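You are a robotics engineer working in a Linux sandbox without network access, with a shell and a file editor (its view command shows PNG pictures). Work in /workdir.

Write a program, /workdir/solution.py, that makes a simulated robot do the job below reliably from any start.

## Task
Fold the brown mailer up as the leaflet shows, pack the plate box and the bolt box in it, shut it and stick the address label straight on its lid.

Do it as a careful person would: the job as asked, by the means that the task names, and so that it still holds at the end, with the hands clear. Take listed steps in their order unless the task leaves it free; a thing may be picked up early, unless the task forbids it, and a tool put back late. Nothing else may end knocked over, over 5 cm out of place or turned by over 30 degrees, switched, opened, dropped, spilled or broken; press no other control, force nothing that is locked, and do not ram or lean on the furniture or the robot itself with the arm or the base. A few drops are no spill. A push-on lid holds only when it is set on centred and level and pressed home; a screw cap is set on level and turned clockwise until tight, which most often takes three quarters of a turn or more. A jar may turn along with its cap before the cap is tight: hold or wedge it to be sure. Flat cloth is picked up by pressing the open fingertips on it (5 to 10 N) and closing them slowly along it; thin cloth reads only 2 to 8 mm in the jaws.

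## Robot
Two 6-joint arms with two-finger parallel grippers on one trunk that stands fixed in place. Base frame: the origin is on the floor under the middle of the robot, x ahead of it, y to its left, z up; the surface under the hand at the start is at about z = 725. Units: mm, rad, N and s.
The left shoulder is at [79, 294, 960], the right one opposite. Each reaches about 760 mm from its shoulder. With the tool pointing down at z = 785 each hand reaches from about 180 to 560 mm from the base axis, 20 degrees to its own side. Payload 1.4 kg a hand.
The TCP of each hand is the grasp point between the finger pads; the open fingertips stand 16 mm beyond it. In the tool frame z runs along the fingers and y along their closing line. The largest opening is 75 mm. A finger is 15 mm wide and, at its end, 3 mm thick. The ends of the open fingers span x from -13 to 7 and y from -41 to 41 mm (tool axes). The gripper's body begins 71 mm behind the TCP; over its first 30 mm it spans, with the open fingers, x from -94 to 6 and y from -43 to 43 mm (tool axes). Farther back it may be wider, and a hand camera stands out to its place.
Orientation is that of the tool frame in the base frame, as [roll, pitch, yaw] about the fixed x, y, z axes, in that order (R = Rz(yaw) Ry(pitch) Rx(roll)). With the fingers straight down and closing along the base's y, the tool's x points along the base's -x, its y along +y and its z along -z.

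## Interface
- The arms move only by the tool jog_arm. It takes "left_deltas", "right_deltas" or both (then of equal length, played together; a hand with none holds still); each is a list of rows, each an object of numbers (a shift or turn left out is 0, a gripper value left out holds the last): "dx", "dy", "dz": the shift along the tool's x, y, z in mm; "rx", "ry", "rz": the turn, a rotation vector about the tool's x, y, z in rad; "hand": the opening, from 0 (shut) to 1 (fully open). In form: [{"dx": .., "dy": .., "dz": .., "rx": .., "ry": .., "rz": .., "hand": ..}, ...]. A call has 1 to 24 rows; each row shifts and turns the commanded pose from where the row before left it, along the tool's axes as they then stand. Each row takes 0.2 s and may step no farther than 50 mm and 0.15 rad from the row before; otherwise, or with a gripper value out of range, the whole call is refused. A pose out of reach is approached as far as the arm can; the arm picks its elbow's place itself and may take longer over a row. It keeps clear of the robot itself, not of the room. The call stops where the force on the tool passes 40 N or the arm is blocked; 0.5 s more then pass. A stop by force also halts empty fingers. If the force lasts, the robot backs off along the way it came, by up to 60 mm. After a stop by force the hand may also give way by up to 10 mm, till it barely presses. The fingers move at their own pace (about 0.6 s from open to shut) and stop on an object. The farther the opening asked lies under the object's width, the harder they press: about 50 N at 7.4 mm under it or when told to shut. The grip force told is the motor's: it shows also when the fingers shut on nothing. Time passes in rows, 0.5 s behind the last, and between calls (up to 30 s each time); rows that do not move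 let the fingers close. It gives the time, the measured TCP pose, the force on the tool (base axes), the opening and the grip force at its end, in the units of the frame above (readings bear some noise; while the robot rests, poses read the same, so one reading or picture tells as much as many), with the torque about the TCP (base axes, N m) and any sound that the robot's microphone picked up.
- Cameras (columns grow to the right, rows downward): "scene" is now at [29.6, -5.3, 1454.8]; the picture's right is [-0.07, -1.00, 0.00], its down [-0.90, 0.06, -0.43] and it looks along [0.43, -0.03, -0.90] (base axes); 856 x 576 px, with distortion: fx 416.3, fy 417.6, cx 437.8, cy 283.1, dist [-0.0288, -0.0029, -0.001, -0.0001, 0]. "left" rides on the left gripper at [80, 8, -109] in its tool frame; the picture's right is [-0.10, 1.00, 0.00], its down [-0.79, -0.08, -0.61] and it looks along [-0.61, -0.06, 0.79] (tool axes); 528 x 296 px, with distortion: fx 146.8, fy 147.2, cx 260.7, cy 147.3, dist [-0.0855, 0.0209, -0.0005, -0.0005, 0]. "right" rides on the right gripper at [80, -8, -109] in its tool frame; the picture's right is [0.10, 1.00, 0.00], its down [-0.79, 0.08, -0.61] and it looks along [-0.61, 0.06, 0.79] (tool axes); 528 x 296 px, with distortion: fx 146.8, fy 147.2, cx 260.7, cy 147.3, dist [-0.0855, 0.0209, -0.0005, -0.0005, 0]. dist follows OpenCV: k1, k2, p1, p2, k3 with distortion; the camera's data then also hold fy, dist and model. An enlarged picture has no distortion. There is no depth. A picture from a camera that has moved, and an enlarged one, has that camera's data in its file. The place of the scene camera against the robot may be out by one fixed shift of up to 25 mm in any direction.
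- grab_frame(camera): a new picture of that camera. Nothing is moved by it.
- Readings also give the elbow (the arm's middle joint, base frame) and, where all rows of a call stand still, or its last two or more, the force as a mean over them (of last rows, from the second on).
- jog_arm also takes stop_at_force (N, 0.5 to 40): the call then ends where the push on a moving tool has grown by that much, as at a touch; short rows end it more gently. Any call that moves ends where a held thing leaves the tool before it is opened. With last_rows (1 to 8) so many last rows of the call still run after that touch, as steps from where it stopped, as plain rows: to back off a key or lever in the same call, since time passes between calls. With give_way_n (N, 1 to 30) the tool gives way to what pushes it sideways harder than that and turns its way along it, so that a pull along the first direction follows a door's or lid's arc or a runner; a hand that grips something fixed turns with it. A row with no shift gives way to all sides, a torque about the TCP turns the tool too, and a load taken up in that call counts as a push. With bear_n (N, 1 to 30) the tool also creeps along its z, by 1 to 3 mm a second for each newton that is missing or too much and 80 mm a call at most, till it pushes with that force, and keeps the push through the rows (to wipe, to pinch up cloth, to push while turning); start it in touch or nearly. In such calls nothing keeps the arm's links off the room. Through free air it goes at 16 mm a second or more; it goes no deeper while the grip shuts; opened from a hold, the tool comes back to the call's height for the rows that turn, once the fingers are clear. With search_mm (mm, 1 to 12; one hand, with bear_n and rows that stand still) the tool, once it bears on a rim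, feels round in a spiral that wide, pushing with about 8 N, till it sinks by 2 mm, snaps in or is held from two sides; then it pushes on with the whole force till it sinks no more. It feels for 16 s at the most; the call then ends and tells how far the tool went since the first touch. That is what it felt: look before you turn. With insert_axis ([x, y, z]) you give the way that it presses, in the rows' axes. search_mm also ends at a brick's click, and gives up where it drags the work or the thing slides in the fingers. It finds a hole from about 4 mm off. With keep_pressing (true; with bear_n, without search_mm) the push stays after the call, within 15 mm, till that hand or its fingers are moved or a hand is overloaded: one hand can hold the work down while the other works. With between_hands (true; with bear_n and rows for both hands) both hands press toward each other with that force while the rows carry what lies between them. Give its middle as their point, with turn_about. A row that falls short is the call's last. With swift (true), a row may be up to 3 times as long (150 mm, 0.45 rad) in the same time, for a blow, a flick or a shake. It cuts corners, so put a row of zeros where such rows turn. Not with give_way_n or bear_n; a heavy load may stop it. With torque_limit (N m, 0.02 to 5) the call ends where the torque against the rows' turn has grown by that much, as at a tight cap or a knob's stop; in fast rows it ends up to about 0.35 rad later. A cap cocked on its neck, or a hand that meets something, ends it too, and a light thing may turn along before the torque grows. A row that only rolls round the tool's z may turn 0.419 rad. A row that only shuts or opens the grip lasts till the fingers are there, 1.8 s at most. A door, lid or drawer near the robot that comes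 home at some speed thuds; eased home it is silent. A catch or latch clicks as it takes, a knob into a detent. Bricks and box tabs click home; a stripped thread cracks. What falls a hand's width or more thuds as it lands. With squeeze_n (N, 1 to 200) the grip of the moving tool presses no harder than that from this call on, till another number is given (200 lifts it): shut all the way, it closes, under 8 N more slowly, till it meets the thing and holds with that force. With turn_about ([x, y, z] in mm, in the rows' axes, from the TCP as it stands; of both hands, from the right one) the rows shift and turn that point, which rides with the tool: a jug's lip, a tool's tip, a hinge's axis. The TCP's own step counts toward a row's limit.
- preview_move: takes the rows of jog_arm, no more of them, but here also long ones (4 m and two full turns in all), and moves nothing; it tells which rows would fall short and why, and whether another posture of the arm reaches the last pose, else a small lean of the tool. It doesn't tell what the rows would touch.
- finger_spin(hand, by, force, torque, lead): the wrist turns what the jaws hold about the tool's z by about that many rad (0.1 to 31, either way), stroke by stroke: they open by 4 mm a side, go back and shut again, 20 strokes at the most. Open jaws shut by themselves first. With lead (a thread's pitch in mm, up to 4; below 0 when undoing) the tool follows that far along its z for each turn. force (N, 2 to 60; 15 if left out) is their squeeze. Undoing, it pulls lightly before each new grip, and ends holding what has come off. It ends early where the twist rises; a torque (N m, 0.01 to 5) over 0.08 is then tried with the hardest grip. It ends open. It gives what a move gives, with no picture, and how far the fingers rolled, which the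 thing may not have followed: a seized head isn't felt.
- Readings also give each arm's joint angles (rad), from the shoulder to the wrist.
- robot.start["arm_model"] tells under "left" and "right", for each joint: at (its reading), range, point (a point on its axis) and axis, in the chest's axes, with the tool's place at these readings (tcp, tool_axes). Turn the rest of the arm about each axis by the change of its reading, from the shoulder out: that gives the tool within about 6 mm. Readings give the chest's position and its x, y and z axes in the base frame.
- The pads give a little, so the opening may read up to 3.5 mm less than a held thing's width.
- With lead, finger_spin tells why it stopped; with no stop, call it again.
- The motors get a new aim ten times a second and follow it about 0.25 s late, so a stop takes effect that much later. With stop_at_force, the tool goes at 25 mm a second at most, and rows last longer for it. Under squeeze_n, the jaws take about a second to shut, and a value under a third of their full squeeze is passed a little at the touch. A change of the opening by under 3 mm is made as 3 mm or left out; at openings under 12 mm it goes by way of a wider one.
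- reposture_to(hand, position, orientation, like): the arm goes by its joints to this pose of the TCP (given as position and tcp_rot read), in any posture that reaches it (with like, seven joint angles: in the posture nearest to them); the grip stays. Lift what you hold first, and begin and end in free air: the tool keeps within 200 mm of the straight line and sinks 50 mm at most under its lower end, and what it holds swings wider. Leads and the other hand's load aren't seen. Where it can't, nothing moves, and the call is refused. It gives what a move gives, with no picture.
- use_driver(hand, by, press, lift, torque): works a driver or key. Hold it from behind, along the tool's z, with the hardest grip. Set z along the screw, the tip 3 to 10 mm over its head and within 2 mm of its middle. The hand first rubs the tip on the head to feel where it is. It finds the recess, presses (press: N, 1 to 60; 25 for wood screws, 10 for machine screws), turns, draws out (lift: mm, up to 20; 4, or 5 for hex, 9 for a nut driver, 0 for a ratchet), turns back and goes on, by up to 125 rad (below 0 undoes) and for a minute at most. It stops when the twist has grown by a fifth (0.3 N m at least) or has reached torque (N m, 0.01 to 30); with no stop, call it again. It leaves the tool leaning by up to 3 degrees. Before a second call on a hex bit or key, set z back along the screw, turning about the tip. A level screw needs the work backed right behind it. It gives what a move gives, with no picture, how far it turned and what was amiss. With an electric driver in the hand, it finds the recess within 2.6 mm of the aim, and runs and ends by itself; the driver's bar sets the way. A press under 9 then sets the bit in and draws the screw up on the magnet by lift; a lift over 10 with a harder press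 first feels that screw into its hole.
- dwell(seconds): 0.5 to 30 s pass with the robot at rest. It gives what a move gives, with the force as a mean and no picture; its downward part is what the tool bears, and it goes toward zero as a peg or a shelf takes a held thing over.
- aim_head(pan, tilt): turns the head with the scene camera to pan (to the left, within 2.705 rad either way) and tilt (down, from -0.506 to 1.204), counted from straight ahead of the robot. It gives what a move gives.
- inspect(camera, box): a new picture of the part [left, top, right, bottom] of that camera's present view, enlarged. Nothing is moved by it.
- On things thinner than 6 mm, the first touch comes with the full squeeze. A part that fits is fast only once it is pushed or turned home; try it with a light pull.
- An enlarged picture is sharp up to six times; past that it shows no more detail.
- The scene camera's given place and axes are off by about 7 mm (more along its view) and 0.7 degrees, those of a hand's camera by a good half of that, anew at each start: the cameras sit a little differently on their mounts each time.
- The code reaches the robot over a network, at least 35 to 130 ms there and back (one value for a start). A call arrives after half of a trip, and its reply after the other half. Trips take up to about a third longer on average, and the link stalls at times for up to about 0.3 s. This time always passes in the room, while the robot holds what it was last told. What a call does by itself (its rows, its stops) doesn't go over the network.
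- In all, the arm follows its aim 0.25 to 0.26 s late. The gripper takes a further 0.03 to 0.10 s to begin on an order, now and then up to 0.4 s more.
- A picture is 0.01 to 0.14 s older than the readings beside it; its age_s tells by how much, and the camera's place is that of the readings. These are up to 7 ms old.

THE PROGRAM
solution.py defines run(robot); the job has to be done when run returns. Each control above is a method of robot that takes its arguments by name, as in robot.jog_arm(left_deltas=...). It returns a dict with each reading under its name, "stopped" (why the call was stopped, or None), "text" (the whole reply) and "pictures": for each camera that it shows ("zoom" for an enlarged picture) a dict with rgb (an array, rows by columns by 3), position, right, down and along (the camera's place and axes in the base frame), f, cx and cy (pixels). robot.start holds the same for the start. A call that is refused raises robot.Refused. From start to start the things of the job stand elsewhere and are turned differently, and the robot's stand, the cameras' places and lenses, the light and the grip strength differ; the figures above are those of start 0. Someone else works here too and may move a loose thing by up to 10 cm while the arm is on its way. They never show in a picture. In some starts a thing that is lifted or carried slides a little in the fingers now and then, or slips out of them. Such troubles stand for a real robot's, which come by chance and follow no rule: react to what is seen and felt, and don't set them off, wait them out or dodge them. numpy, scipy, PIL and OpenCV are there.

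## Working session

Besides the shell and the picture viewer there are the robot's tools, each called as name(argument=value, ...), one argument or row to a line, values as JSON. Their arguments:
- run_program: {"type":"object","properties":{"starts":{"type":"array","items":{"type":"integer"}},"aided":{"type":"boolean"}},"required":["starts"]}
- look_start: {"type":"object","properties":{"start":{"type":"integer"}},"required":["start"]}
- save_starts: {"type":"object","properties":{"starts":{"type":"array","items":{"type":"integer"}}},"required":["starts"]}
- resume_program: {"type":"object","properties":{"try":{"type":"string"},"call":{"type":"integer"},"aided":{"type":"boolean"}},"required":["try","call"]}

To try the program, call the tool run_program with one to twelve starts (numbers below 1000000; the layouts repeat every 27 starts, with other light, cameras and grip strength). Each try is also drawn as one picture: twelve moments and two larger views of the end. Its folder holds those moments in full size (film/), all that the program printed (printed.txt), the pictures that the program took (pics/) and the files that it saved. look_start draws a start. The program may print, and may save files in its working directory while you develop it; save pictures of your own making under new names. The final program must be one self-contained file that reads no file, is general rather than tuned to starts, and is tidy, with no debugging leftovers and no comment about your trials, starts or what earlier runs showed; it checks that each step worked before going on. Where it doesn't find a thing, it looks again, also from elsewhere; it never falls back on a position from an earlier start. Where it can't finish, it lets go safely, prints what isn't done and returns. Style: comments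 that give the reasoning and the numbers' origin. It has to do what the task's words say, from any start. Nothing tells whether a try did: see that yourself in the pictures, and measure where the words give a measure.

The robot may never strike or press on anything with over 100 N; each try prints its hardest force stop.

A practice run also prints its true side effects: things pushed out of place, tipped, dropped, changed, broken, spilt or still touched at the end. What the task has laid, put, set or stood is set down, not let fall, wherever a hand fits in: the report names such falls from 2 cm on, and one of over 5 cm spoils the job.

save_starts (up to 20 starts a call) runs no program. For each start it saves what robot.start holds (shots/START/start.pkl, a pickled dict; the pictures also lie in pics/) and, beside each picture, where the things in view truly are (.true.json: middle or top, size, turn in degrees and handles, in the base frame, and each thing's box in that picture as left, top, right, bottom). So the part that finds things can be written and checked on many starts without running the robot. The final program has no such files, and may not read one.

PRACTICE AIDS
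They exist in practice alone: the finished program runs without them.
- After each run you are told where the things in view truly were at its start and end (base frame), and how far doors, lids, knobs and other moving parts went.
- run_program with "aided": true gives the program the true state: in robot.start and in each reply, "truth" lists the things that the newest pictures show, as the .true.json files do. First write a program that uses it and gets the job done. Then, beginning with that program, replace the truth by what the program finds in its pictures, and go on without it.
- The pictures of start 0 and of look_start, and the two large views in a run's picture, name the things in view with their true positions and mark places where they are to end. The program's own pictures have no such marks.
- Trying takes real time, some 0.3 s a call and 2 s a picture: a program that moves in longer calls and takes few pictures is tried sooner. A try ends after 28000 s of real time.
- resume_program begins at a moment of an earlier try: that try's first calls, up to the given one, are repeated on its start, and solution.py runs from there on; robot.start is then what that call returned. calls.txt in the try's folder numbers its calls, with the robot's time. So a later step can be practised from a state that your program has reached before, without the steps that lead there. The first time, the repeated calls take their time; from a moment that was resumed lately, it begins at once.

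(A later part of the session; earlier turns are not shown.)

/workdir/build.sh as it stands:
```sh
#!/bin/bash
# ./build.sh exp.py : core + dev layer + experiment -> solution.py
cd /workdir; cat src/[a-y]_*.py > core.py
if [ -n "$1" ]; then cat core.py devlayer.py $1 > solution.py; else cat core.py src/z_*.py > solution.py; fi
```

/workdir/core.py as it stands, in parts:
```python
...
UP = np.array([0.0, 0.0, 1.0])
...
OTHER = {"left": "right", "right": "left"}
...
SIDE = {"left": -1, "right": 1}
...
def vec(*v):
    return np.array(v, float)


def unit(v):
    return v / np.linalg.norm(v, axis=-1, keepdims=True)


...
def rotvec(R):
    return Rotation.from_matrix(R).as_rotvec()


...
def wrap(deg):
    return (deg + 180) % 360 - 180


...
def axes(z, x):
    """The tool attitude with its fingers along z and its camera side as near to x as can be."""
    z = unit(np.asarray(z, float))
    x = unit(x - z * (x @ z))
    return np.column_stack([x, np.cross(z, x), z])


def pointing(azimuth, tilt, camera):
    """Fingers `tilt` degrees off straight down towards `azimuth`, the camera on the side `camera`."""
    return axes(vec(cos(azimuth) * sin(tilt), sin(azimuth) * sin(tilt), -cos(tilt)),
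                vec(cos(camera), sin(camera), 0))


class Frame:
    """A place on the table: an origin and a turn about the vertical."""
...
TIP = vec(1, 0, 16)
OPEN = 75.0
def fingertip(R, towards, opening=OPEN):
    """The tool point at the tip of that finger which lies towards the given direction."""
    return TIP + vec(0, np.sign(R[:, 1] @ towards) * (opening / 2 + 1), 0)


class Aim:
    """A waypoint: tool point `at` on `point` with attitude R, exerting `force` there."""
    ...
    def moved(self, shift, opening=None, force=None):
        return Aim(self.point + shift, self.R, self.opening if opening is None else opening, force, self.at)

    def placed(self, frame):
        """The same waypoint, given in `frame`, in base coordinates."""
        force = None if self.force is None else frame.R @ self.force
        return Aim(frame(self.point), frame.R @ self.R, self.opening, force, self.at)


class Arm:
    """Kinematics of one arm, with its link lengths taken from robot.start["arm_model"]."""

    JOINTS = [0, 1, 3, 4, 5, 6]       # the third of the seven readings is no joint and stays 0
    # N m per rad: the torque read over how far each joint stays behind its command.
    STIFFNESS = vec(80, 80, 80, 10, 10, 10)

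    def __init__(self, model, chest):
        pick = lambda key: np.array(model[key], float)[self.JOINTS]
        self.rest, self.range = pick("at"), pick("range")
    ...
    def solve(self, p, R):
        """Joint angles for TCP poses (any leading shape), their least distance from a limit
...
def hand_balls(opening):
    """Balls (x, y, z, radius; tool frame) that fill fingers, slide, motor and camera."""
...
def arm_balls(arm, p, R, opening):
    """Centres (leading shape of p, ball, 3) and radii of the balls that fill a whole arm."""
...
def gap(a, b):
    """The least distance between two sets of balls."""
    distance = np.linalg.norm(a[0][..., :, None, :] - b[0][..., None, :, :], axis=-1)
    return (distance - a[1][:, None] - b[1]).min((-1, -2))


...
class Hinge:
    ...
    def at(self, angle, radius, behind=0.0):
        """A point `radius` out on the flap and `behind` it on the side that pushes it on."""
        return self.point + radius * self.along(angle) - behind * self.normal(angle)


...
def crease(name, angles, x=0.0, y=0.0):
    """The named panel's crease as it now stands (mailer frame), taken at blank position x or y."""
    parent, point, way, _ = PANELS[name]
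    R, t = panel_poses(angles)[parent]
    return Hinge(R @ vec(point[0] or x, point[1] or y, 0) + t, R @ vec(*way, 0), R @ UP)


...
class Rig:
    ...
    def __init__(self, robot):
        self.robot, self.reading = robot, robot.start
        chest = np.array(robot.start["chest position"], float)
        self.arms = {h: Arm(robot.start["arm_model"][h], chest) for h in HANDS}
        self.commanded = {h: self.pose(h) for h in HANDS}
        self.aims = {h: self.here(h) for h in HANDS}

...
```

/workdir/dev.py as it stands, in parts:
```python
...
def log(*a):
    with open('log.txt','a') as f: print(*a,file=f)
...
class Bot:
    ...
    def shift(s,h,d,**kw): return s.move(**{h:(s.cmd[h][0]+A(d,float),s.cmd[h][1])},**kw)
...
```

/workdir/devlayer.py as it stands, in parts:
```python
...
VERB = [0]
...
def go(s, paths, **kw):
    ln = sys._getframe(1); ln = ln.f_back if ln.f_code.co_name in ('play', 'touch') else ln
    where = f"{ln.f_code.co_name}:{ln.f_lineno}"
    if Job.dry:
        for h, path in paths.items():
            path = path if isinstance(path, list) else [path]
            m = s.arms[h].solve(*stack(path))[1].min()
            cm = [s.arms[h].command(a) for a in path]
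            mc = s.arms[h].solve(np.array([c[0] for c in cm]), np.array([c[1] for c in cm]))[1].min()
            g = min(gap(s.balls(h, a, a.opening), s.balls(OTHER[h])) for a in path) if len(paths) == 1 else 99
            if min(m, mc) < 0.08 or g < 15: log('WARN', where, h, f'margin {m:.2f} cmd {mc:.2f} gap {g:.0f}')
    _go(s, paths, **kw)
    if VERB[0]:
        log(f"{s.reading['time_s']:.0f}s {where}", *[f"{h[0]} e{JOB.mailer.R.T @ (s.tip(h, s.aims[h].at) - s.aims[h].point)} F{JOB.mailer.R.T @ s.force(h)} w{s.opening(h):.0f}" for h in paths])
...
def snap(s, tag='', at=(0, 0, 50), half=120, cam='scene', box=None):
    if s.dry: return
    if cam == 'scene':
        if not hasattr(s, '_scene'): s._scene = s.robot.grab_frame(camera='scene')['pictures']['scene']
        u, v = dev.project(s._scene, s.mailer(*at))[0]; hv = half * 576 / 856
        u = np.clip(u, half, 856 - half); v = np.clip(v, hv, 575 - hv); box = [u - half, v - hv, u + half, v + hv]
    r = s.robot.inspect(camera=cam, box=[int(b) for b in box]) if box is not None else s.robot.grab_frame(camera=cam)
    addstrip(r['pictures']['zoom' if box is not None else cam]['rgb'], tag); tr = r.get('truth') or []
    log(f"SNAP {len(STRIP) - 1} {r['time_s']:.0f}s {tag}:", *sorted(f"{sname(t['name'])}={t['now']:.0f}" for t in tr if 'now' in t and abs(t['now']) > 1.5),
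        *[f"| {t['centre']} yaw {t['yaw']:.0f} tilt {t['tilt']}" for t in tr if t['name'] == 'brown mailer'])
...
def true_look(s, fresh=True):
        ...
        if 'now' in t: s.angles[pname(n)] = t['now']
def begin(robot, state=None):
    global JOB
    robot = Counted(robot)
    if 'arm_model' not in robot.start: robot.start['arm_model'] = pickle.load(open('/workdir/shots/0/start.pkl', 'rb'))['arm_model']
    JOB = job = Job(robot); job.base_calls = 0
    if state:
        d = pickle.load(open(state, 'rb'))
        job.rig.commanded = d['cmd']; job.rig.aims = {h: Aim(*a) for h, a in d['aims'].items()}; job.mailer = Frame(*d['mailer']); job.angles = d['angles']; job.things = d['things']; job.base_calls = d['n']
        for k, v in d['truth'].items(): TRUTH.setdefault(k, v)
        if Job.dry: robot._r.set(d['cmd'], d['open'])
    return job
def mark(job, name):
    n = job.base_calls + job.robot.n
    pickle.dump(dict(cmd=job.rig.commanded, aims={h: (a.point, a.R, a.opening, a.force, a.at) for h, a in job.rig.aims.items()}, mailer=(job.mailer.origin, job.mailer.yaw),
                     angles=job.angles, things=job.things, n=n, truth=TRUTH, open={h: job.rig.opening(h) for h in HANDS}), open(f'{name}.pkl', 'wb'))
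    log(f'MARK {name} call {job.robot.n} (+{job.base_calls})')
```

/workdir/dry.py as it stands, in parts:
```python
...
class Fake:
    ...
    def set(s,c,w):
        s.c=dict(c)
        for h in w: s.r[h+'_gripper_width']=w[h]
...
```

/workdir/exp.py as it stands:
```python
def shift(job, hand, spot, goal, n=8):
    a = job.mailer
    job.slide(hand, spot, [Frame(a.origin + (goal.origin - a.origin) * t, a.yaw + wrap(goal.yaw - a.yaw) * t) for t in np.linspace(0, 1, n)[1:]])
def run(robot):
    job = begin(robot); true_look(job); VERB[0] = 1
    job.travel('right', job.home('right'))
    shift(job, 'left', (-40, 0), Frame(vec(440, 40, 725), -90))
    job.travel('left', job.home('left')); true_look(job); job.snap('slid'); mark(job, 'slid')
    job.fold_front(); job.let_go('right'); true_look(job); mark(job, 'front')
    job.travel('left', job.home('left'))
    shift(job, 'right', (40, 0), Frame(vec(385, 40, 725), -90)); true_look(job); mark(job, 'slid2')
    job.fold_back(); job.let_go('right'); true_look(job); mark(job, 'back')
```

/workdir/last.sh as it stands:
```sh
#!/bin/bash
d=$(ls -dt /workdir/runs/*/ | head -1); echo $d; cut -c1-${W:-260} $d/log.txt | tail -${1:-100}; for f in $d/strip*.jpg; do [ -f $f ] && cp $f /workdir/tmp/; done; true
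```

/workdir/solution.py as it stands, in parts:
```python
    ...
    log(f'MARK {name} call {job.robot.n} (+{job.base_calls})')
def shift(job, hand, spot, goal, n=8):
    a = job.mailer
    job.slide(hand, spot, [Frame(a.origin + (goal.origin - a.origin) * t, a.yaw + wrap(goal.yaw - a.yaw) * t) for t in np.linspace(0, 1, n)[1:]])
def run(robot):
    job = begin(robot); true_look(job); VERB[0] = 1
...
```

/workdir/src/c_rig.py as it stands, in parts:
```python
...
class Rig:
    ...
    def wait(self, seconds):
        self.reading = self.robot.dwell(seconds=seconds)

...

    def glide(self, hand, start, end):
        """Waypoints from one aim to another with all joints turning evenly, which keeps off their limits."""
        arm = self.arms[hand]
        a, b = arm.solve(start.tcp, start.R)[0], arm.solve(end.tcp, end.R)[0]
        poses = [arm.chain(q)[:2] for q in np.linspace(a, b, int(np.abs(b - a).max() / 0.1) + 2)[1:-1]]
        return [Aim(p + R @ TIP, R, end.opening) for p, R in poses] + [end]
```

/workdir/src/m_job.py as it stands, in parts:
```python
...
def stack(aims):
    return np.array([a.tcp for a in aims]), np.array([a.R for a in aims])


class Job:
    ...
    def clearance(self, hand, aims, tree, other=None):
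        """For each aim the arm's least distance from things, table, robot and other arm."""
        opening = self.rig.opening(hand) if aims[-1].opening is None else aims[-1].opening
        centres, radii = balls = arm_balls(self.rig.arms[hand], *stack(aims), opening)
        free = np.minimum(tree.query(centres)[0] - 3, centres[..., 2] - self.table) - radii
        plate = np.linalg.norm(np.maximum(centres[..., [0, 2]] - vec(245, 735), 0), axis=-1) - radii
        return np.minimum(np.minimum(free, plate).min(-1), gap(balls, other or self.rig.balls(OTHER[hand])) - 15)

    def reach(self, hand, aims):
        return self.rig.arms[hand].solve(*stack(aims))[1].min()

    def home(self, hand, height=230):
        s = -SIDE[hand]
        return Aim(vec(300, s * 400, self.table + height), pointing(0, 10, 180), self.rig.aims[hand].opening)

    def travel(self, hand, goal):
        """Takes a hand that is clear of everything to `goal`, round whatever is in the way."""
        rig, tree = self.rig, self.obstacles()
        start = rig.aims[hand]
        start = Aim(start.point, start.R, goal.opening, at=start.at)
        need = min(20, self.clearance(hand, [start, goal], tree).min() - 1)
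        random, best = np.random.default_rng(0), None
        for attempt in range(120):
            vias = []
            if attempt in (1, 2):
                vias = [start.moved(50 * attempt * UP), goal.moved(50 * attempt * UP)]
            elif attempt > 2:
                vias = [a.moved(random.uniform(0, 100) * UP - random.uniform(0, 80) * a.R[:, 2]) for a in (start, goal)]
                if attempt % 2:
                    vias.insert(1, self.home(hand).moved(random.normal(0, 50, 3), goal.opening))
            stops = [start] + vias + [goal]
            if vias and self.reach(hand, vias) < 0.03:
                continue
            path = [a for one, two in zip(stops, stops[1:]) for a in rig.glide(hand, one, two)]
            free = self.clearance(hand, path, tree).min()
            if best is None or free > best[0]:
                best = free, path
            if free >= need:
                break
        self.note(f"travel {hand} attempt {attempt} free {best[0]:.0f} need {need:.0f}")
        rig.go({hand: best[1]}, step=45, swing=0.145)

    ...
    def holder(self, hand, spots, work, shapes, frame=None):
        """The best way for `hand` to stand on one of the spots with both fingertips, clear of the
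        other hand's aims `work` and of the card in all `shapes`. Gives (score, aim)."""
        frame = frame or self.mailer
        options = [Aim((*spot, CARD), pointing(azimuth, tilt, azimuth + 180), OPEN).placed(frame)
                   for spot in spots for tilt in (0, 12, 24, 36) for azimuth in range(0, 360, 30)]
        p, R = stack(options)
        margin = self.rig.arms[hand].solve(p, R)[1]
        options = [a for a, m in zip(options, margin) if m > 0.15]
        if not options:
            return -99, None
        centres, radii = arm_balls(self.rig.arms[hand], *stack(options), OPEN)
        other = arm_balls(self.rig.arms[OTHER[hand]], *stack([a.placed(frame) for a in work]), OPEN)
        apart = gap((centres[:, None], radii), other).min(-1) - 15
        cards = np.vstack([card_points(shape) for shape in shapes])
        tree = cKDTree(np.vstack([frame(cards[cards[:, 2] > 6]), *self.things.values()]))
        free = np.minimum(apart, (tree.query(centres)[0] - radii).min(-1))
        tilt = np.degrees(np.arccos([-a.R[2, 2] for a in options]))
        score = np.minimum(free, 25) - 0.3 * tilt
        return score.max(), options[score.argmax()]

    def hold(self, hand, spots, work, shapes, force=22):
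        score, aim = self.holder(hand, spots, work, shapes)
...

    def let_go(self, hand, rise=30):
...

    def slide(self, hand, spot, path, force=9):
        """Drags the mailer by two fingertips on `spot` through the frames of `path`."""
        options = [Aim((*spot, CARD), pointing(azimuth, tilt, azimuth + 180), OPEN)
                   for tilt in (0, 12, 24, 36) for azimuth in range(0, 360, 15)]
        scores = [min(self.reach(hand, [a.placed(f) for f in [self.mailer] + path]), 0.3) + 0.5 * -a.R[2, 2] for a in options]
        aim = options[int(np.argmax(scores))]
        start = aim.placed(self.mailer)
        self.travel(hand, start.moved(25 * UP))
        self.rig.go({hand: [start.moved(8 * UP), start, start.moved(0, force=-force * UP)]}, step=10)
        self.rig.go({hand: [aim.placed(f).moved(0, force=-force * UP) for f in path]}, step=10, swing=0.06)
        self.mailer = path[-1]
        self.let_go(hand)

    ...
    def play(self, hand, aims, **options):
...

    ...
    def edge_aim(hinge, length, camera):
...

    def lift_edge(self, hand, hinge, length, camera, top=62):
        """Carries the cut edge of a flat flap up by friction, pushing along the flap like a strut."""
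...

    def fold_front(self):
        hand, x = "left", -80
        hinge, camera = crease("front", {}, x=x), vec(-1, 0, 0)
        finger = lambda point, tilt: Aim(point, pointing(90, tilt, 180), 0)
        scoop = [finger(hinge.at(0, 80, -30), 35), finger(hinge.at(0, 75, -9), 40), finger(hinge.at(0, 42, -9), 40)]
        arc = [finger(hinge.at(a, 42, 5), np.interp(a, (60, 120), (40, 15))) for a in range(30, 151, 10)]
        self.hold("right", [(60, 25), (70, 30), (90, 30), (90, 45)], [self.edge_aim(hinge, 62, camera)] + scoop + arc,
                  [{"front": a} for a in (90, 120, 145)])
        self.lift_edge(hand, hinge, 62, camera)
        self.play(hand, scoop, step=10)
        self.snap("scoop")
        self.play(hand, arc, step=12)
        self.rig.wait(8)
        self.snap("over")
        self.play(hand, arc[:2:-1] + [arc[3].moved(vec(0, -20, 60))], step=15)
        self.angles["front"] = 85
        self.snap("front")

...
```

```bash
cd /workdir; python3 - <<'EOF'
import re
s=open('devlayer.py').read()
s=s.replace("{r['time_s']:.0f}s {tag}:","{s.rig.reading['time_s']:.0f}s {tag}:")
open('devlayer.py','w').write(s)
s=open('src/m_job.py').read()
s=s.replace("""        self.rig.go({hand: [aim.placed(f).moved(0, force=-force * UP) for f in path]}, step=10, swing=0.06)
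""","""        # Card on the table has a friction of about 0.5, which bends the wrist back unless it is fed forward.
        aims = [start] + [aim.placed(f) for f in path]
        self.rig.go({hand: [b.moved(0, force=force * (0.5 * unit(b.point - a.point + 1e-3 * UP) - UP))
                            for a, b in zip(aims, aims[1:])]}, step=10, swing=0.06)
        self.rig.go({hand: aims[-1].moved(0, force=-force * UP)})
""").replace("def slide(self, hand, spot, path, force=9)","def slide(self, hand, spot, path, force=7)")
open('src/m_job.py','w').write(s)
EOF
./build.sh exp.py; python3 dry.py 10
```

```text
   holder right score 22 at [90. 30.  3.] z [  0.   0. -10.] x [ -0. -10.   0.]
   holder right score 13 at [ 60. -10.   3.] z [ 0.  4. -9.] x [-0. -9. -4.]
   holder right score 9 at [205. -10.   3.] z [  0.   0. -10.] x [-5. -9.  0.]
dry ok 41 calls 122 s; cpu 0.7
```

run_program(
  starts=[10],
  aided=true,
)

```text
start 10: the program crashed; ended at 43 s after 21 calls; force stops 0; side effects: kit box is still touched; kit box right side is still touched; picture: runs/029_start10/film.png
truly, at the start (base frame, mm): brown mailer middle [394.0, 21.0, 726.0], turned -90.0 degrees; plate box middle [336.0, 366.0, 735.0], turned -179.0 degrees; brown mailer inside top [398.0, 21.0, 728.0], turned -90.0 degrees; bolt box middle [536.0, 351.0, 734.0], turned 176.0 degrees; address label middle [570.0, -256.0, 800.0], turned -124.0 degrees; brown mailer left inner wall middle [394.0, 230.0, 726.0], turned to 0.0 degrees (shut 90.0, open 0.0); brown mailer left wall top middle [394.0, 196.0, 726.0], turned to 0.0 degrees (shut 90.0, open 0.0); brown mailer left outer wall middle [394.0, 161.0, 726.0], turned to 0.0 degrees (shut 90.0, open 0.0);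 brown mailer right front ear middle [302.0, -111.0, 726.0], turned to -0.0 degrees (shut 90.0, open 0.0); brown mailer front wall middle [301.0, 21.0, 726.0], turned to 0.0 degrees (shut 90.0, open 0.0); brown mailer left front ear middle [302.0, 153.0, 726.0], turned to -0.0 degrees (shut 90.0, open 0.0); brown mailer left back ear middle [486.0, 153.0, 726.0], turned to 0.0 degrees (shut 90.0, open 0.0); brown mailer right outer wall middle [394.0, -119.0, 726.0], turned to 0.0 degrees (shut 90.0, open 0.0); brown mailer right wall top middle [393.0, -154.0, 726.0], turned to 0.0 degrees (shut 90.0, open 0.0); brown mailer right inner wall middle [393.0, -188.0, 726.0], turned to 0.0 degrees (shut 90.0, open 0.0); brown mailer right back ear middle [485.0, -112.0, 726.0], turned to 0.0 degrees (shut 90.0, open 0.0)
truly, at the end (base frame, mm): brown mailer middle [426.0, 33.0, 727.0], turned -94.0 degrees; plate box middle [336.0, 366.0, 735.0], turned -179.0 degrees; brown mailer inside top [430.0, 33.0, 728.0], turned -94.0 degrees; bolt box middle [536.0, 351.0, 734.0], turned 176.0 degrees; address label middle [570.0, -256.0, 800.0], turned -124.0 degrees; brown mailer right back ear middle [509.0, -105.0, 727.0], turned to 0.0 degrees (shut 90.0, open 0.0); brown mailer right outer wall middle [417.0, -106.0, 726.0], turned to -0.0 degrees (shut 90.0, open 0.0); brown mailer left front ear middle [343.0, 172.0, 727.0], turned to 0.0 degrees (shut 90.0, open 0.0); brown mailer right wall top middle [414.0, -141.0, 726.0], turned to 0.1 degrees (shut 90.0, open 0.0); brown mailer front wall middle [333.0, 40.0, 727.0], turned to 0.1 degrees (shut 90.0, open 0.0); brown mailer back wall middle [519.0, 27.0, 727.0], turned to 0.0 degrees (shut 90.0, open 0.0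); brown mailer right inner wall middle [412.0, -175.0, 727.0], turned to -0.0 degrees (shut 90.0, open 0.0); brown mailer right lid wing middle [603.0, -99.0, 727.0], turned to 0.0 degrees (shut 90.0, open 0.0); brown mailer right front ear middle [326.0, -93.0, 727.0], turned to 0.0 degrees (shut 90.0, open 0.0); brown mailer left outer wall middle [435.0, 173.0, 727.0], turned to -0.0 degrees (shut 90.0, open 0.0); brown mailer lid middle [610.0, 21.0, 727.0], turned to -0.0 degrees (shut 90.0, open 0.0)
truly, parts that move: brown mailer left inner wall turns from 90 (shut) to 0 (open) degrees: 0 at the start, 0 to 0 on the way, 0 at the end; brown mailer left wall top turns from 90 (shut) to 0 (open) degrees: 0 at the start, 0 to 0 on the way, 0 at the end; brown mailer left outer wall turns from 90 (shut) to 0 (open) degrees: 0 at the start, 0 to 0 on the way, -0 at the end; brown mailer right front ear turns from 90 (shut) to 0 (open) degrees: -0 at the start, -0 to -0 on the way, 0 at the end; brown mailer front wall turns from 90 (shut) to 0 (open) degrees: 0 at the start, 0 to 0.1 on the way, 0.1 at the end; brown mailer left front ear turns from 90 (shut) to 0 (open) degrees: -0 at the start, -0 to -0 on the way, 0 at the end; brown mailer left back ear turns from 90 (shut) to 0 (open) degrees: 0 at the start, 0 to 0 on the way, 0 at the end; brown mailer right outer wall turns from 90 (shut) to 0 (open) degrees: 0 at the start, 0 to 0 on the way, -0 at the end
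Traceback (most recent call last):
  File "solution.py", line 676, in run
    job.fold_front(); job.let_go('right'); true_look(job); mark(job, 'front')
    ~~~~~~~~~~~~~~^^
  File "solution.py", line 539, in fold_front
    self.play(hand, scoop, step=10)
    ~~~~~~~~~^^^^^^^^^^^^^^^^^^^^^^
  File "solution.py", line 504, in play
    self.rig.go({hand: [a.placed(self.mailer) for a in aims]}, **options)
    ~~~~~~~~~~~^^^^^^^^^^^^^^^^^^^^^^^^^^^^^^^^^^^^^^^^^^^^^^^^^^^^^^^^^^
  File "solution.py", line 615, in go
    _go(s, paths, **kw)
    ~~~^^^^^^^^^^^^^^^^
  File "solution.py", line 364, in go
    raise Blocked(self.reading["stopped"] or "a pose is out of reach")
<run_path>.Blocked: a pose is out of reach
```

```bash
cd /workdir; ./last.sh
```

```text
/workdir/runs/029_start10/
   travel right attempt 0 free 227 need 20
3s travel:446 r e[1. 2. 3.] F[-1.  1. -0.] w75
   travel left attempt 0 free 24 need 20
7s travel:446 l e[-3. -0.  1.] F[-1. -1. -0.] w75
9s slide:492 l e[ 2. -2. -1.] F[1. 1. 6.] w75
12s slide:495 l e[ 3.  4. -1.] F[ 0. -2.  3.] w75
12s slide:497 l e[ 4.  2. -1.] F[-1. -3.  6.] w75
14s let_go:482 l e[-1. -2. -4.] F[-0. -0. -0.] w75
   travel left attempt 0 free 57 need 20
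18s travel:446 l e[0. 2. 0.] F[ 0.  2. -0.] w75
SNAP 0 18s slid: | [420.0, 31.0, 726.0] yaw -91 tilt 0
MARK slid call 11 (+0)
   holder right score 25 at [90. 45.  3.] z [  0.   0. -10.] x [ -0. -10.   0.]
   travel right attempt 0 free 24 need 20
22s travel:446 r e[ 2. -1.  2.] F[-1.  0.  0.] w75
25s hold:478 r e[ 3. -0. -3.] F[-1.  1. 23.] w75
   travel left attempt 0 free 23 need 20
29s travel:446 l e[ 3. -0.  2.] F[-1. -0.  1.] w75
30s lift_edge:516 l e[ 2. -0.  4.] F[-0. -0.  5.] w75
33s lift_edge:518 l e[ -1. -44.   2.] F[  2. -10.  10.] w75
34s lift_edge:519 l e[ -6. -34.  -4.] F[ 1. -5.  3.] w75
   edge read -2 floor 2.0
39s lift_edge:525 l e[ 6. 14. -2.] F[-1. -1.  1.] w75
SNAP 1 39s strut: | [426.0, 33.0, 727.0] yaw -94 tilt 0
40s lift_edge:528 l e[ 1. -0. -3.] F[-0.  1. -1.] w75
43s left hand out of reach, approached as far as the arm can: row 9 (row 9: the arm would meet the robot's body; short by 8.0 mm and 0.035 rad)
```

```bash
cd /workdir; cp exp.py old/exp_walls.py; cat > exp.py <<'EOF'
def run(robot):
    job = begin(robot); true_look(job); rig = job.rig
    job.travel('right', Aim(vec(250, -500, 1000), pointing(0, 10, 180)))
    job.travel('left', Aim(vec(330, 250, 900), pointing(0, 10, 180)))
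    if job.dry: return
    rng = np.random.default_rng(0); out = []
    p0, R0 = rig.commanded['left']
    while len(out) < 700:
        a = Aim(vec(rng.uniform(180, 380), rng.uniform(-120, 420), 730 + rng.choice([0, 0, 30, 80, 160]) * rng.uniform(0, 1)), pointing(rng.uniform(-120, 120), rng.uniform(0, 60), rng.uniform(0, 360)))
        if job.reach('left', [a]) < 0.05: continue
        d = np.r_[R0.T @ (a.tcp - p0), rotvec(R0.T @ a.R)]
        r = robot.preview_move(left_deltas=[dict(zip(("dx", "dy", "dz", "rx", "ry", "rz"), map(float, d)))])
        out.append((a.tcp, a.R, r['text']))
    pickle.dump(out, open('prev.pkl', 'wb'))
    log(r.keys())
EOF
./build.sh exp.py; python3 dry.py 10
```

```text
dry ok 2 calls 5 s; cpu 0.0
```

run_program(
  starts=[10],
)

```text
start 10: the program crashed; ended at 0 s after 1 calls; force stops 0; side effects: none; picture: runs/030_start10/film.png
truly, at the start (base frame, mm): brown mailer middle [394.0, 21.0, 726.0], turned -90.0 degrees; plate box middle [336.0, 366.0, 735.0], turned -179.0 degrees; brown mailer inside top [398.0, 21.0, 728.0], turned -90.0 degrees; bolt box middle [536.0, 351.0, 734.0], turned 176.0 degrees; address label middle [570.0, -256.0, 800.0], turned -124.0 degrees; brown mailer left inner wall middle [394.0, 230.0, 726.0], turned to 0.0 degrees (shut 90.0, open 0.0); brown mailer left wall top middle [394.0, 196.0, 726.0], turned to 0.0 degrees (shut 90.0, open 0.0); brown mailer left outer wall middle [394.0, 161.0, 726.0], turned to 0.0 degrees (shut 90.0, open 0.0); brown mailer right front ear middle [302.0, -111.0, 726.0], turned to -0.0 degrees (shut 90.0, open 0.0); brown mailer front wall middle [301.0, 21.0, 726.0], turned to 0.0 degrees (shut 90.0, open 0.0); brown mailer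 left front ear middle [302.0, 153.0, 726.0], turned to -0.0 degrees (shut 90.0, open 0.0); brown mailer left back ear middle [486.0, 153.0, 726.0], turned to 0.0 degrees (shut 90.0, open 0.0); brown mailer right outer wall middle [394.0, -119.0, 726.0], turned to 0.0 degrees (shut 90.0, open 0.0); brown mailer right wall top middle [393.0, -154.0, 726.0], turned to 0.0 degrees (shut 90.0, open 0.0); brown mailer right inner wall middle [393.0, -188.0, 726.0], turned to 0.0 degrees (shut 90.0, open 0.0); brown mailer right back ear middle [485.0, -112.0, 726.0], turned to 0.0 degrees (shut 90.0, open 0.0)
truly, at the end (base frame, mm): brown mailer middle [394.0, 21.0, 726.0], turned -90.0 degrees; plate box middle [336.0, 366.0, 735.0], turned -179.0 degrees; brown mailer inside top [398.0, 21.0, 728.0], turned -90.0 degrees; bolt box middle [536.0, 351.0, 734.0], turned 176.0 degrees; address label middle [570.0, -256.0, 800.0], turned -124.0 degrees; brown mailer left inner wall middle [394.0, 230.0, 726.0], turned to 0.0 degrees (shut 90.0, open 0.0); brown mailer left wall top middle [394.0, 196.0, 726.0], turned to 0.0 degrees (shut 90.0, open 0.0); brown mailer left outer wall middle [394.0, 161.0, 726.0], turned to 0.0 degrees (shut 90.0, open 0.0); brown mailer right front ear middle [302.0, -111.0, 726.0], turned to -0.0 degrees (shut 90.0, open 0.0); brown mailer front wall middle [301.0, 21.0, 726.0], turned to 0.0 degrees (shut 90.0, open 0.0); brown mailer left front ear middle [302.0, 153.0, 726.0], turned to -0.0 degrees (shut 90.0, open 0.0); brown mailer left back ear middle [486.0, 153.0, 726.0], turned to 0.0 degrees (shut 90.0, open 0.0); brown mailer right outer wall middle [394.0, -119.0, 726.0], turned to 0.0 degrees (shut 90.0, open 0.0); brown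 mailer right wall top middle [393.0, -154.0, 726.0], turned to 0.0 degrees (shut 90.0, open 0.0); brown mailer right inner wall middle [393.0, -188.0, 726.0], turned to 0.0 degrees (shut 90.0, open 0.0); brown mailer right back ear middle [485.0, -112.0, 726.0], turned to 0.0 degrees (shut 90.0, open 0.0)
truly, parts that move: brown mailer left inner wall turns from 90 (shut) to 0 (open) degrees: 0 at the start, 0 to 0 on the way, 0 at the end; brown mailer left wall top turns from 90 (shut) to 0 (open) degrees: 0 at the start, 0 to 0 on the way, 0 at the end; brown mailer left outer wall turns from 90 (shut) to 0 (open) degrees: 0 at the start, 0 to 0 on the way, 0 at the end; brown mailer right front ear turns from 90 (shut) to 0 (open) degrees: -0 at the start, -0 to -0 on the way, -0 at the end; brown mailer front wall turns from 90 (shut) to 0 (open) degrees: 0 at the start, 0 to 0 on the way, 0 at the end; brown mailer left front ear turns from 90 (shut) to 0 (open) degrees: -0 at the start, -0 to -0 on the way, -0 at the end; brown mailer left back ear turns from 90 (shut) to 0 (open) degrees: 0 at the start, 0 to 0 on the way, 0 at the end; brown mailer right outer wall turns from 90 (shut) to 0 (open) degrees: 0 at the start, 0 to 0 on the way, 0 at the end
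Traceback (most recent call last):
  File "solution.py", line 669, in run
    job = begin(robot); true_look(job); rig = job.rig
                        ~~~~~~~~~^^^^^
  File "solution.py", line 644, in true_look
    t = TRUTH['brown mailer']; s.mailer = Frame([*t['centre'][:2], 725.], t['yaw'])
        ~~~~~^^^^^^^^^^^^^^^^
KeyError: 'brown mailer'
```

run_program(
  starts=[10],
  aided=true,
)

```text
start 10: the program ran to its end; ended at 94 s after 703 calls; force stops 0; side effects: none; picture: runs/031_start10/film.png
truly, at the start (base frame, mm): brown mailer middle [394.0, 21.0, 726.0], turned -90.0 degrees; plate box middle [336.0, 366.0, 735.0], turned -179.0 degrees; brown mailer inside top [398.0, 21.0, 728.0], turned -90.0 degrees; bolt box middle [536.0, 351.0, 734.0], turned 176.0 degrees; address label middle [570.0, -256.0, 800.0], turned -124.0 degrees; brown mailer left inner wall middle [394.0, 230.0, 726.0], turned to 0.0 degrees (shut 90.0, open 0.0); brown mailer left wall top middle [394.0, 196.0, 726.0], turned to 0.0 degrees (shut 90.0, open 0.0); brown mailer left outer wall middle [394.0, 161.0, 726.0], turned to 0.0 degrees (shut 90.0, open 0.0); brown mailer right front ear middle [302.0, -111.0, 726.0], turned to -0.0 degrees (shut 90.0, open 0.0); brown mailer front wall middle [301.0, 21.0, 726.0], turned to 0.0 degrees (shut 90.0, open 0.0); brown mailer left front ear middle [302.0, 153.0, 726.0], turned to -0.0 degrees (shut 90.0, open 0.0); brown mailer left back ear middle [486.0, 153.0, 726.0], turned to 0.0 degrees (shut 90.0, open 0.0); brown mailer right outer wall middle [394.0, -119.0, 726.0], turned to 0.0 degrees (shut 90.0, open 0.0); brown mailer right wall top middle [393.0, -154.0, 726.0], turned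 to 0.0 degrees (shut 90.0, open 0.0); brown mailer right inner wall middle [393.0, -188.0, 726.0], turned to 0.0 degrees (shut 90.0, open 0.0); brown mailer right back ear middle [485.0, -112.0, 726.0], turned to 0.0 degrees (shut 90.0, open 0.0)
truly, at the end (base frame, mm): brown mailer middle [394.0, 21.0, 726.0], turned -90.0 degrees; plate box middle [336.0, 366.0, 735.0], turned -179.0 degrees; brown mailer inside top [398.0, 21.0, 728.0], turned -90.0 degrees; bolt box middle [536.0, 351.0, 734.0], turned 176.0 degrees; address label middle [570.0, -256.0, 800.0], turned -124.0 degrees; brown mailer left inner wall middle [394.0, 230.0, 726.0], turned to 0.0 degrees (shut 90.0, open 0.0); brown mailer left wall top middle [394.0, 196.0, 726.0], turned to 0.0 degrees (shut 90.0, open 0.0); brown mailer left front ear middle [302.0, 153.0, 726.0], turned to -0.0 degrees (shut 90.0, open 0.0); brown mailer left outer wall middle [394.0, 161.0, 726.0], turned to 0.0 degrees (shut 90.0, open 0.0); brown mailer left back ear middle [486.0, 153.0, 726.0], turned to 0.0 degrees (shut 90.0, open 0.0); brown mailer front wall middle [301.0, 21.0, 726.0], turned to 0.0 degrees (shut 90.0, open 0.0); brown mailer left lid wing middle [579.0, 141.0, 726.0], turned to 0.0 degrees (shut 90.0, open 0.0); brown mailer back wall middle [487.0, 21.0, 726.0], turned to -0.0 degrees (shut 90.0, open 0.0); brown mailer lid middle [578.0, 20.0, 726.0], turned to -0.0 degrees (shut 90.0, open 0.0); brown mailer right front ear middle [302.0, -111.0, 726.0], turned to -0.0 degrees (shut 90.0, open 0.0); brown mailer right outer wall middle [394.0, -119.0, 726.0], turned to 0.0 degrees (shut 90.0, open 0.0)
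truly, parts that move: brown mailer left inner wall turns from 90 (shut) to 0 (open) degrees: 0 at the start, 0 to 0 on the way, 0 at the end; brown mailer left wall top turns from 90 (shut) to 0 (open) degrees: 0 at the start, 0 to 0 on the way, 0 at the end; brown mailer left outer wall turns from 90 (shut) to 0 (open) degrees: 0 at the start, 0 to 0 on the way, 0 at the end; brown mailer right front ear turns from 90 (shut) to 0 (open) degrees: -0 at the start, -0 to -0 on the way, -0 at the end; brown mailer front wall turns from 90 (shut) to 0 (open) degrees: 0 at the start, 0 to 0 on the way, 0 at the end; brown mailer left front ear turns from 90 (shut) to 0 (open) degrees: -0 at the start, -0 to -0 on the way, -0 at the end; brown mailer left back ear turns from 90 (shut) to 0 (open) degrees: 0 at the start, 0 to 0 on the way, 0 at the end; brown mailer right outer wall turns from 90 (shut) to 0 (open) degrees: 0 at the start, 0 to 0 on the way, 0 at the end
```

```bash
cd /workdir; ./last.sh; python3 - <<'EOF'
import pickle,glob,re,collections
f=sorted(glob.glob('runs/*/prev.pkl'))[-1]; o=pickle.load(open(f,'rb'))
c=collections.Counter(re.sub(r'[-\d.]+','#',t)[:230] for _,_,t in o)
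for k,v in c.most_common(8): print(v,k)
EOF
```

```text
/workdir/runs/031_start10/
   travel right attempt 0 free 231 need 20
   travel left attempt 0 free 161 need 20
dict_keys(['stopped', 'text', 'left hand would fall short', 'truth', 'pictures'])
434 every row is in reach
144 left hand would fall short: row # (row #: the arm would meet the robot's body; short by # mm and # rad; no clear posture reaches the last pose from here; it does with the tool turned by [#, #, #] rad about the base axes)
107 left hand would fall short: row # (row #: the arm would meet the robot's body; short by # mm and # rad; no clear posture reaches the last pose from here)
8 left hand would fall short: row # (row #: the arm would meet the robot's body; short by # mm and # rad; another posture of the arm reaches the last pose)
4 left hand would fall short: row # (row #: joint # at its end (# is at the shoulder); short by # mm and # rad; no clear posture reaches the last pose from here)
2 left hand would fall short: row # (row #: joint # at its end (# is at the shoulder); short by # mm and # rad; no clear posture reaches the last pose from here; it does with the tool turned by [#, #, #] rad about the base axes)
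1 left hand would fall short: row # (row #: joint # at its end (# is at the shoulder); short by # mm and # rad; another posture of the arm reaches the last pose)
```

```bash
cd /workdir; cat > tmp/body.py <<'EOF'
import pickle,glob,re,sys
sys.path.insert(0,'/workdir')
from core import *
import matplotlib
EOF
python3 -c "import matplotlib" ; python3 - <<'EOF'
import pickle,glob,re,sys
sys.path.insert(0,'/workdir')
from core import *
o=pickle.load(open(sorted(glob.glob('runs/*/prev.pkl'))[-1],'rb'))
st=pickle.load(open('shots/10/start.pkl','rb')); arm=Arm(st['arm_model']['left'],np.array(st['chest position']))
p=np.array([a for a,_,_ in o]); R=np.array([a for _,a,_ in o]); bad=np.array(['body' in t for *_,t in o]); ok=np.array(['every row' in t for *_,t in o])
tip=p+R@TIP
im=np.full((620,1240,3),255,'uint8')
for k,(sel) in enumerate([tip[:,2]<740,tip[:,2]>=740]):
    for t,b,g,r in zip(tip[sel],bad[sel],ok[sel],R[sel]):
        u,v=int(620*k+40+(420-t[1])),int(560-(t[0]-160)*2.3)
        col=(0,0,255) if b else (0,160,0) if g else (200,0,0)
        cv2.circle(im,(u,v),3,col,-1); cv2.line(im,(u,v),(int(u+r[1,2]*25),int(v+r[0,2]*25)),col,1)
        if k: cv2.putText(im,f'{t[2]-725:.0f}',(u+3,v),0,.3,col)
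for x in range(200,400,50): cv2.putText(im,str(x),(0,int(560-(x-160)*2.3)),0,.5,0)
for y in range(-100,450,100): cv2.putText(im,str(y),(40+420-y,600),0,.5,0)
cv2.imwrite('tmp/a.png',im)
EOF
```

```text
Traceback (most recent call last):
  File "<string>", line 1, in <module>
    import matplotlib
ModuleNotFoundError: No module named 'matplotlib'
```

View /workdir/tmp/a.png

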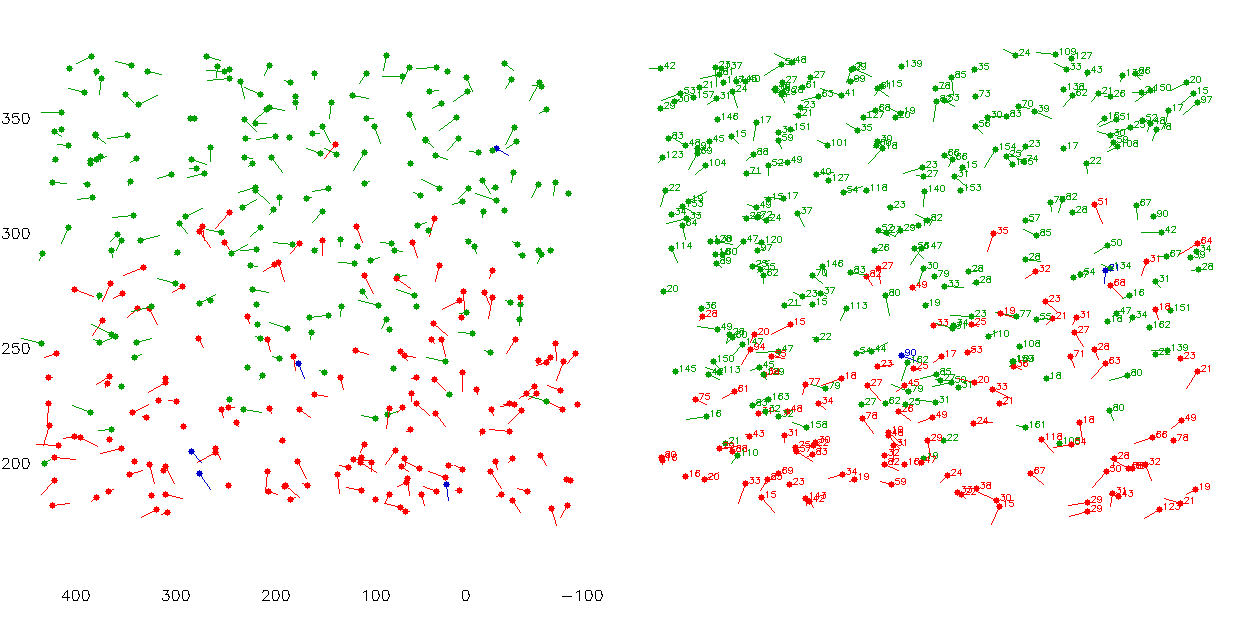

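```bash
cd /workdir; python3 - <<'EOF'
import pickle,glob,re,sys
sys.path.insert(0,'/workdir')
from core import *
o=pickle.load(open(sorted(glob.glob('runs/*/prev.pkl'))[-1],'rb'))
st=pickle.load(open('shots/10/start.pkl','rb')); arm=Arm(st['arm_model']['left'],np.array(st['chest position']))
p=np.array([a for a,_,_ in o]); R=np.array([a for _,a,_ in o]); bad=np.array(['body' in t for *_,t in o]); ok=np.array(['every row' in t for *_,t in o])
c,r=arm_balls(arm,p,R,75); n=len(r)-10; c=c[:,:n]; r=r[:n]
res=[]
for X in range(100,260,10):
  for Z in range(700,1100,20):
    for X2,Y2 in [(0,0),(60,100),(100,100),(140,100),(100,300),(60,400),(100,400),(140,400)]:
      d=(np.linalg.norm(np.maximum(c[...,[0,2]]-vec(X,Z),0),axis=-1)-r).min(-1)
      if X2: d=np.minimum(d,(np.linalg.norm(np.maximum(np.abs(c[...,[0,1]])-vec(X2,Y2),0),axis=-1)-r).min(-1))
      for m in (0,10,20,30):
        res.append((((d>m)&bad).sum()+((d<=m)&ok).sum(),((d>m)&bad).sum(),X,Z,X2,Y2,m))
for a in sorted(res)[:8]: print(a)
xm=(c[...,0]-r).min(-1)
for lo in range(0,260,20): s=(xm>=lo)&(xm<lo+20); print(lo,bad[s].sum(),ok[s].sum())
q=arm.solve(p,R)[0]
print([ (np.round(q[i],2),(p[i]).round()) for i in np.where(bad&(xm>170))[0]][:10])
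EOF
```

```text
(np.int64(32), np.int64(15), 160, 860, 100, 300, 0)
(np.int64(32), np.int64(16), 160, 860, 60, 400, 0)
(np.int64(33), np.int64(17), 160, 860, 0, 0, 0)
(np.int64(33), np.int64(17), 160, 860, 60, 100, 0)
(np.int64(34), np.int64(17), 160, 860, 100, 100, 0)
(np.int64(34), np.int64(23), 140, 840, 0, 0, 20)
(np.int64(35), np.int64(15), 160, 860, 100, 400, 0)
(np.int64(35), np.int64(16), 160, 860, 140, 100, 0)
0 7 0
20 15 0
40 14 1
60 39 2
80 32 2
100 46 11
120 54 17
140 39 29
160 10 73
180 0 60
200 0 53
220 0 54
240 0 54
[]
```

```bash
cd /workdir; python3 - <<'EOF'
s=open('src/m_job.py').read()
s=s.replace("""        plate = np.linalg.norm(np.maximum(centres[..., [0, 2]] - vec(245, 735), 0), axis=-1) - radii
        return np.minimum(np.minimum(free, plate).min(-1), gap(balls, other or self.rig.balls(OTHER[hand])) - 15)
""","""        return np.minimum(free.min(-1), gap(balls, other or self.rig.balls(OTHER[hand])) - 15)
""")
s=s.replace("""        return self.rig.arms[hand].solve(*stack(aims))[1].min()
""","""        return self.rig.margin(hand, *stack(aims)).min()
""")
s=s.replace("margin = self.rig.arms[hand].solve(p, R)[1]","margin = self.rig.margin(hand, p, R)")
s=s.replace("""            free = self.clearance(hand, path, tree).min()
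""","""            if self.reach(hand, path[1:]) < 0:
                continue
            free = self.clearance(hand, path, tree).min()
""")
s=s.replace("def slide(self, hand, spot, path, force=7)","def slide(self, hand, spot, path, force=12)")
s=s[:s.index("    def fold_front")]+'''    def raise_by_ear(self, wall, hand="left", top=62):
        """Gives a flat wall a first set. Its own long crease is too stiff to be started by friction,
        so the ear at its end is lifted instead and then used as a handle."""
        s, t = SIDE[hand], 1 if wall == "back" else -1
        ear, camera = f"{hand} {wall} ear", vec(0, -1, 0)
        flat = crease(ear, {}, y=t * 92)

        def fork(angle, radius, opening):
            hinge = crease(ear, {wall: angle}, y=t * 98)
            normal = hinge.normal(48)
            z = unit(vec(-s * normal[2], 0, s * normal[0]))
            x = np.cross(normal, z)
            return Aim(hinge.at(48, radius), axes(z, x * np.sign(x @ camera)), opening)

        R = fork(0, 0, 0).R
        low = fingertip(R, flat.flat, 30)
        scoop = [Aim(crease(ear, {}, y=t * 98).at(0, r, -z), R, 30, at=low) for r, z in ((85, 30), (75, 7), (28, 7))]
        lift = [fork(a, 24, 7) for a in np.linspace(0, top, 8)]
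        leave = [fork(top, 24, 30), fork(top, 85, 30)]
        self.hold(OTHER[hand], [(-s * x, -t * y) for x in (30, 50) for y in (-45, -20, 0)],
                  [self.edge_aim(flat, 58, camera)] + scoop + lift, [{**self.angles, wall: a} for a in (30, top + 10)])
        self.lift_edge(hand, flat, 58, camera)
        self.play(hand, scoop, step=10)
        self.play(hand, lift[:1] * 3)
        self.snap("fork", at=flat.point)
        self.play(hand, lift, step=8)
        self.rig.wait(2)
        self.snap("lifted", at=flat.point)
        self.play(hand, leave, step=15)
        self.angles.update({wall: 0.53 * top, ear: 28})
        self.snap("left", at=flat.point)

    def fold_front(self):
        hand, hinge = "left", crease("front", {}, x=-50)
        finger = lambda point, tilt: Aim(point, pointing(90, tilt, 180), 0)
        start = finger(hinge.at(0, 62, -12), 22)
        arc = [finger(hinge.at(a, 50, 5), np.interp(a, (30, 60, 120), (25, 32, 15))) for a in range(30, 151, 10)]
        self.hold("right", [(60, 25), (70, 30), (90, 30), (90, 45)], [start] + arc, [{"front": a} for a in (90, 120, 145)])
        self.travel(hand, start.moved(vec(0, -8, 40)).placed(self.mailer))
        self.play(hand, [start] + arc[:7], step=12)
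        self.snap("up")
        self.play(hand, arc[7:], step=12)
        self.rig.wait(8)
        self.snap("over")
        self.play(hand, arc[:2:-1] + [arc[3].moved(vec(0, -15, 60))], step=15)
        self.angles["front"] = 85
        self.snap("front")

    def fold_back(self):
        hand, s = "left", -1
        hinge = crease("back", {}, x=s * 85)
        finger = lambda point, tilt: Aim(point, pointing(90 + s * 90, tilt, -90), 0)
        under = finger(hinge.at(0, 44, -5), 52)
        scoop = [under.moved(vec(s * 100, 0, 25)), under.moved(vec(s * 85, 0, 0)), under]
        arc = [finger(hinge.at(a, 48, 7), 52) for a in range(30, 151, 10)]
        self.travel(hand, scoop[0].placed(self.mailer))
        self.play(hand, scoop, step=10)
        self.snap("scoop")
        self.play(hand, arc[:5], step=12)
        self.snap("up")
        self.angles["back"] = 70
        self.let_go("right")
        self.hold("right", [(190, -10), (205, -10), (205, 10)], arc[6:], [{**self.angles, "back": a} for a in (90, 110, 130, 145)], 26)
        self.play(hand, arc[5:8], step=12)
        self.snap("100")
        self.play(hand, arc[8:], step=12)
        self.rig.wait(8)
        self.snap("over")
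        self.play(hand, arc[:3:-1] + [arc[4].moved(vec(s * 90, 0, 20))], step=15)
        self.angles["back"] = 85
        self.snap("back")
'''
open('src/m_job.py','w').write(s)
s=open('src/c_rig.py').read()
s=s.replace('''    def glide(self''','''    def margin(self, hand, p, R):
        """How far poses are from the arm's limits (rad). The robot refuses poses with any part of the
        hand within 170 mm of the trunk's middle plane; 100 mm from there count as one radian."""
        balls = hand_balls(OPEN)
        ahead = (p[..., None, 0] + R[..., 0, :] @ balls[:, :3].T - balls[:, 3]).min(-1)
        return np.minimum(self.arms[hand].solve(p, R)[1], (ahead - 160) / 100)

    def glide(self''')
open('src/c_rig.py','w').write(s)
s=open('devlayer.py').read()
s=s.replace("m = s.arms[h].solve(*stack(path))[1].min()","m = s.margin(h, *stack(path)).min()")
s=s.replace("mc = s.arms[h].solve(np.array([c[0] for c in cm]), np.array([c[1] for c in cm]))[1].min()","mc = s.margin(h, np.array([c[0] for c in cm]), np.array([c[1] for c in cm])).min()")
s=s.replace("def begin(robot","""def shift(job, hand, spot, goal, n=8):
    a = job.mailer
    job.slide(hand, spot, [Frame(a.origin + (goal.origin - a.origin) * t, a.yaw + wrap(goal.yaw - a.yaw) * t) for t in np.linspace(0, 1, n)[1:]])
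def begin(robot""")
open('devlayer.py','w').write(s)
EOF
cat > exp.py <<'EOF'
def run(robot):
    job = begin(robot); true_look(job); VERB[0] = 1
    job.travel('right', job.home('right'))
    shift(job, 'left', (-40, 0), Frame(vec(418, 30, 725), -90))
    true_look(job); job.snap('slid'); job.travel('left', job.home('left')); mark(job, 'slid')
    job.raise_by_ear('front'); job.let_go('right'); true_look(job); mark(job, 'front1')
    job.fold_front(); job.let_go('right'); true_look(job); mark(job, 'front')
    job.travel('left', job.home('left'))
    job.raise_by_ear('back'); true_look(job); mark(job, 'back1')
    job.fold_back(); job.let_go('right'); true_look(job); mark(job, 'back')
EOF
./build.sh exp.py; python3 dry.py 10
```

```text
   holder right score 25 at [ 30. -20.   3.] z [  0.   0. -10.] x [ -0. -10.   0.]
   holder right score 5 at [90. 45.  3.] z [  0.   0. -10.] x [ -0. -10.   0.]
   holder right score 18 at [30. -0.  3.] z [ 0.  4. -9.] x [-0. -9. -4.]
   holder right score 9 at [205. -10.   3.] z [  0.   0. -10.] x [-5. -9.  0.]
dry ok 51 calls 148 s; cpu 1.1
```

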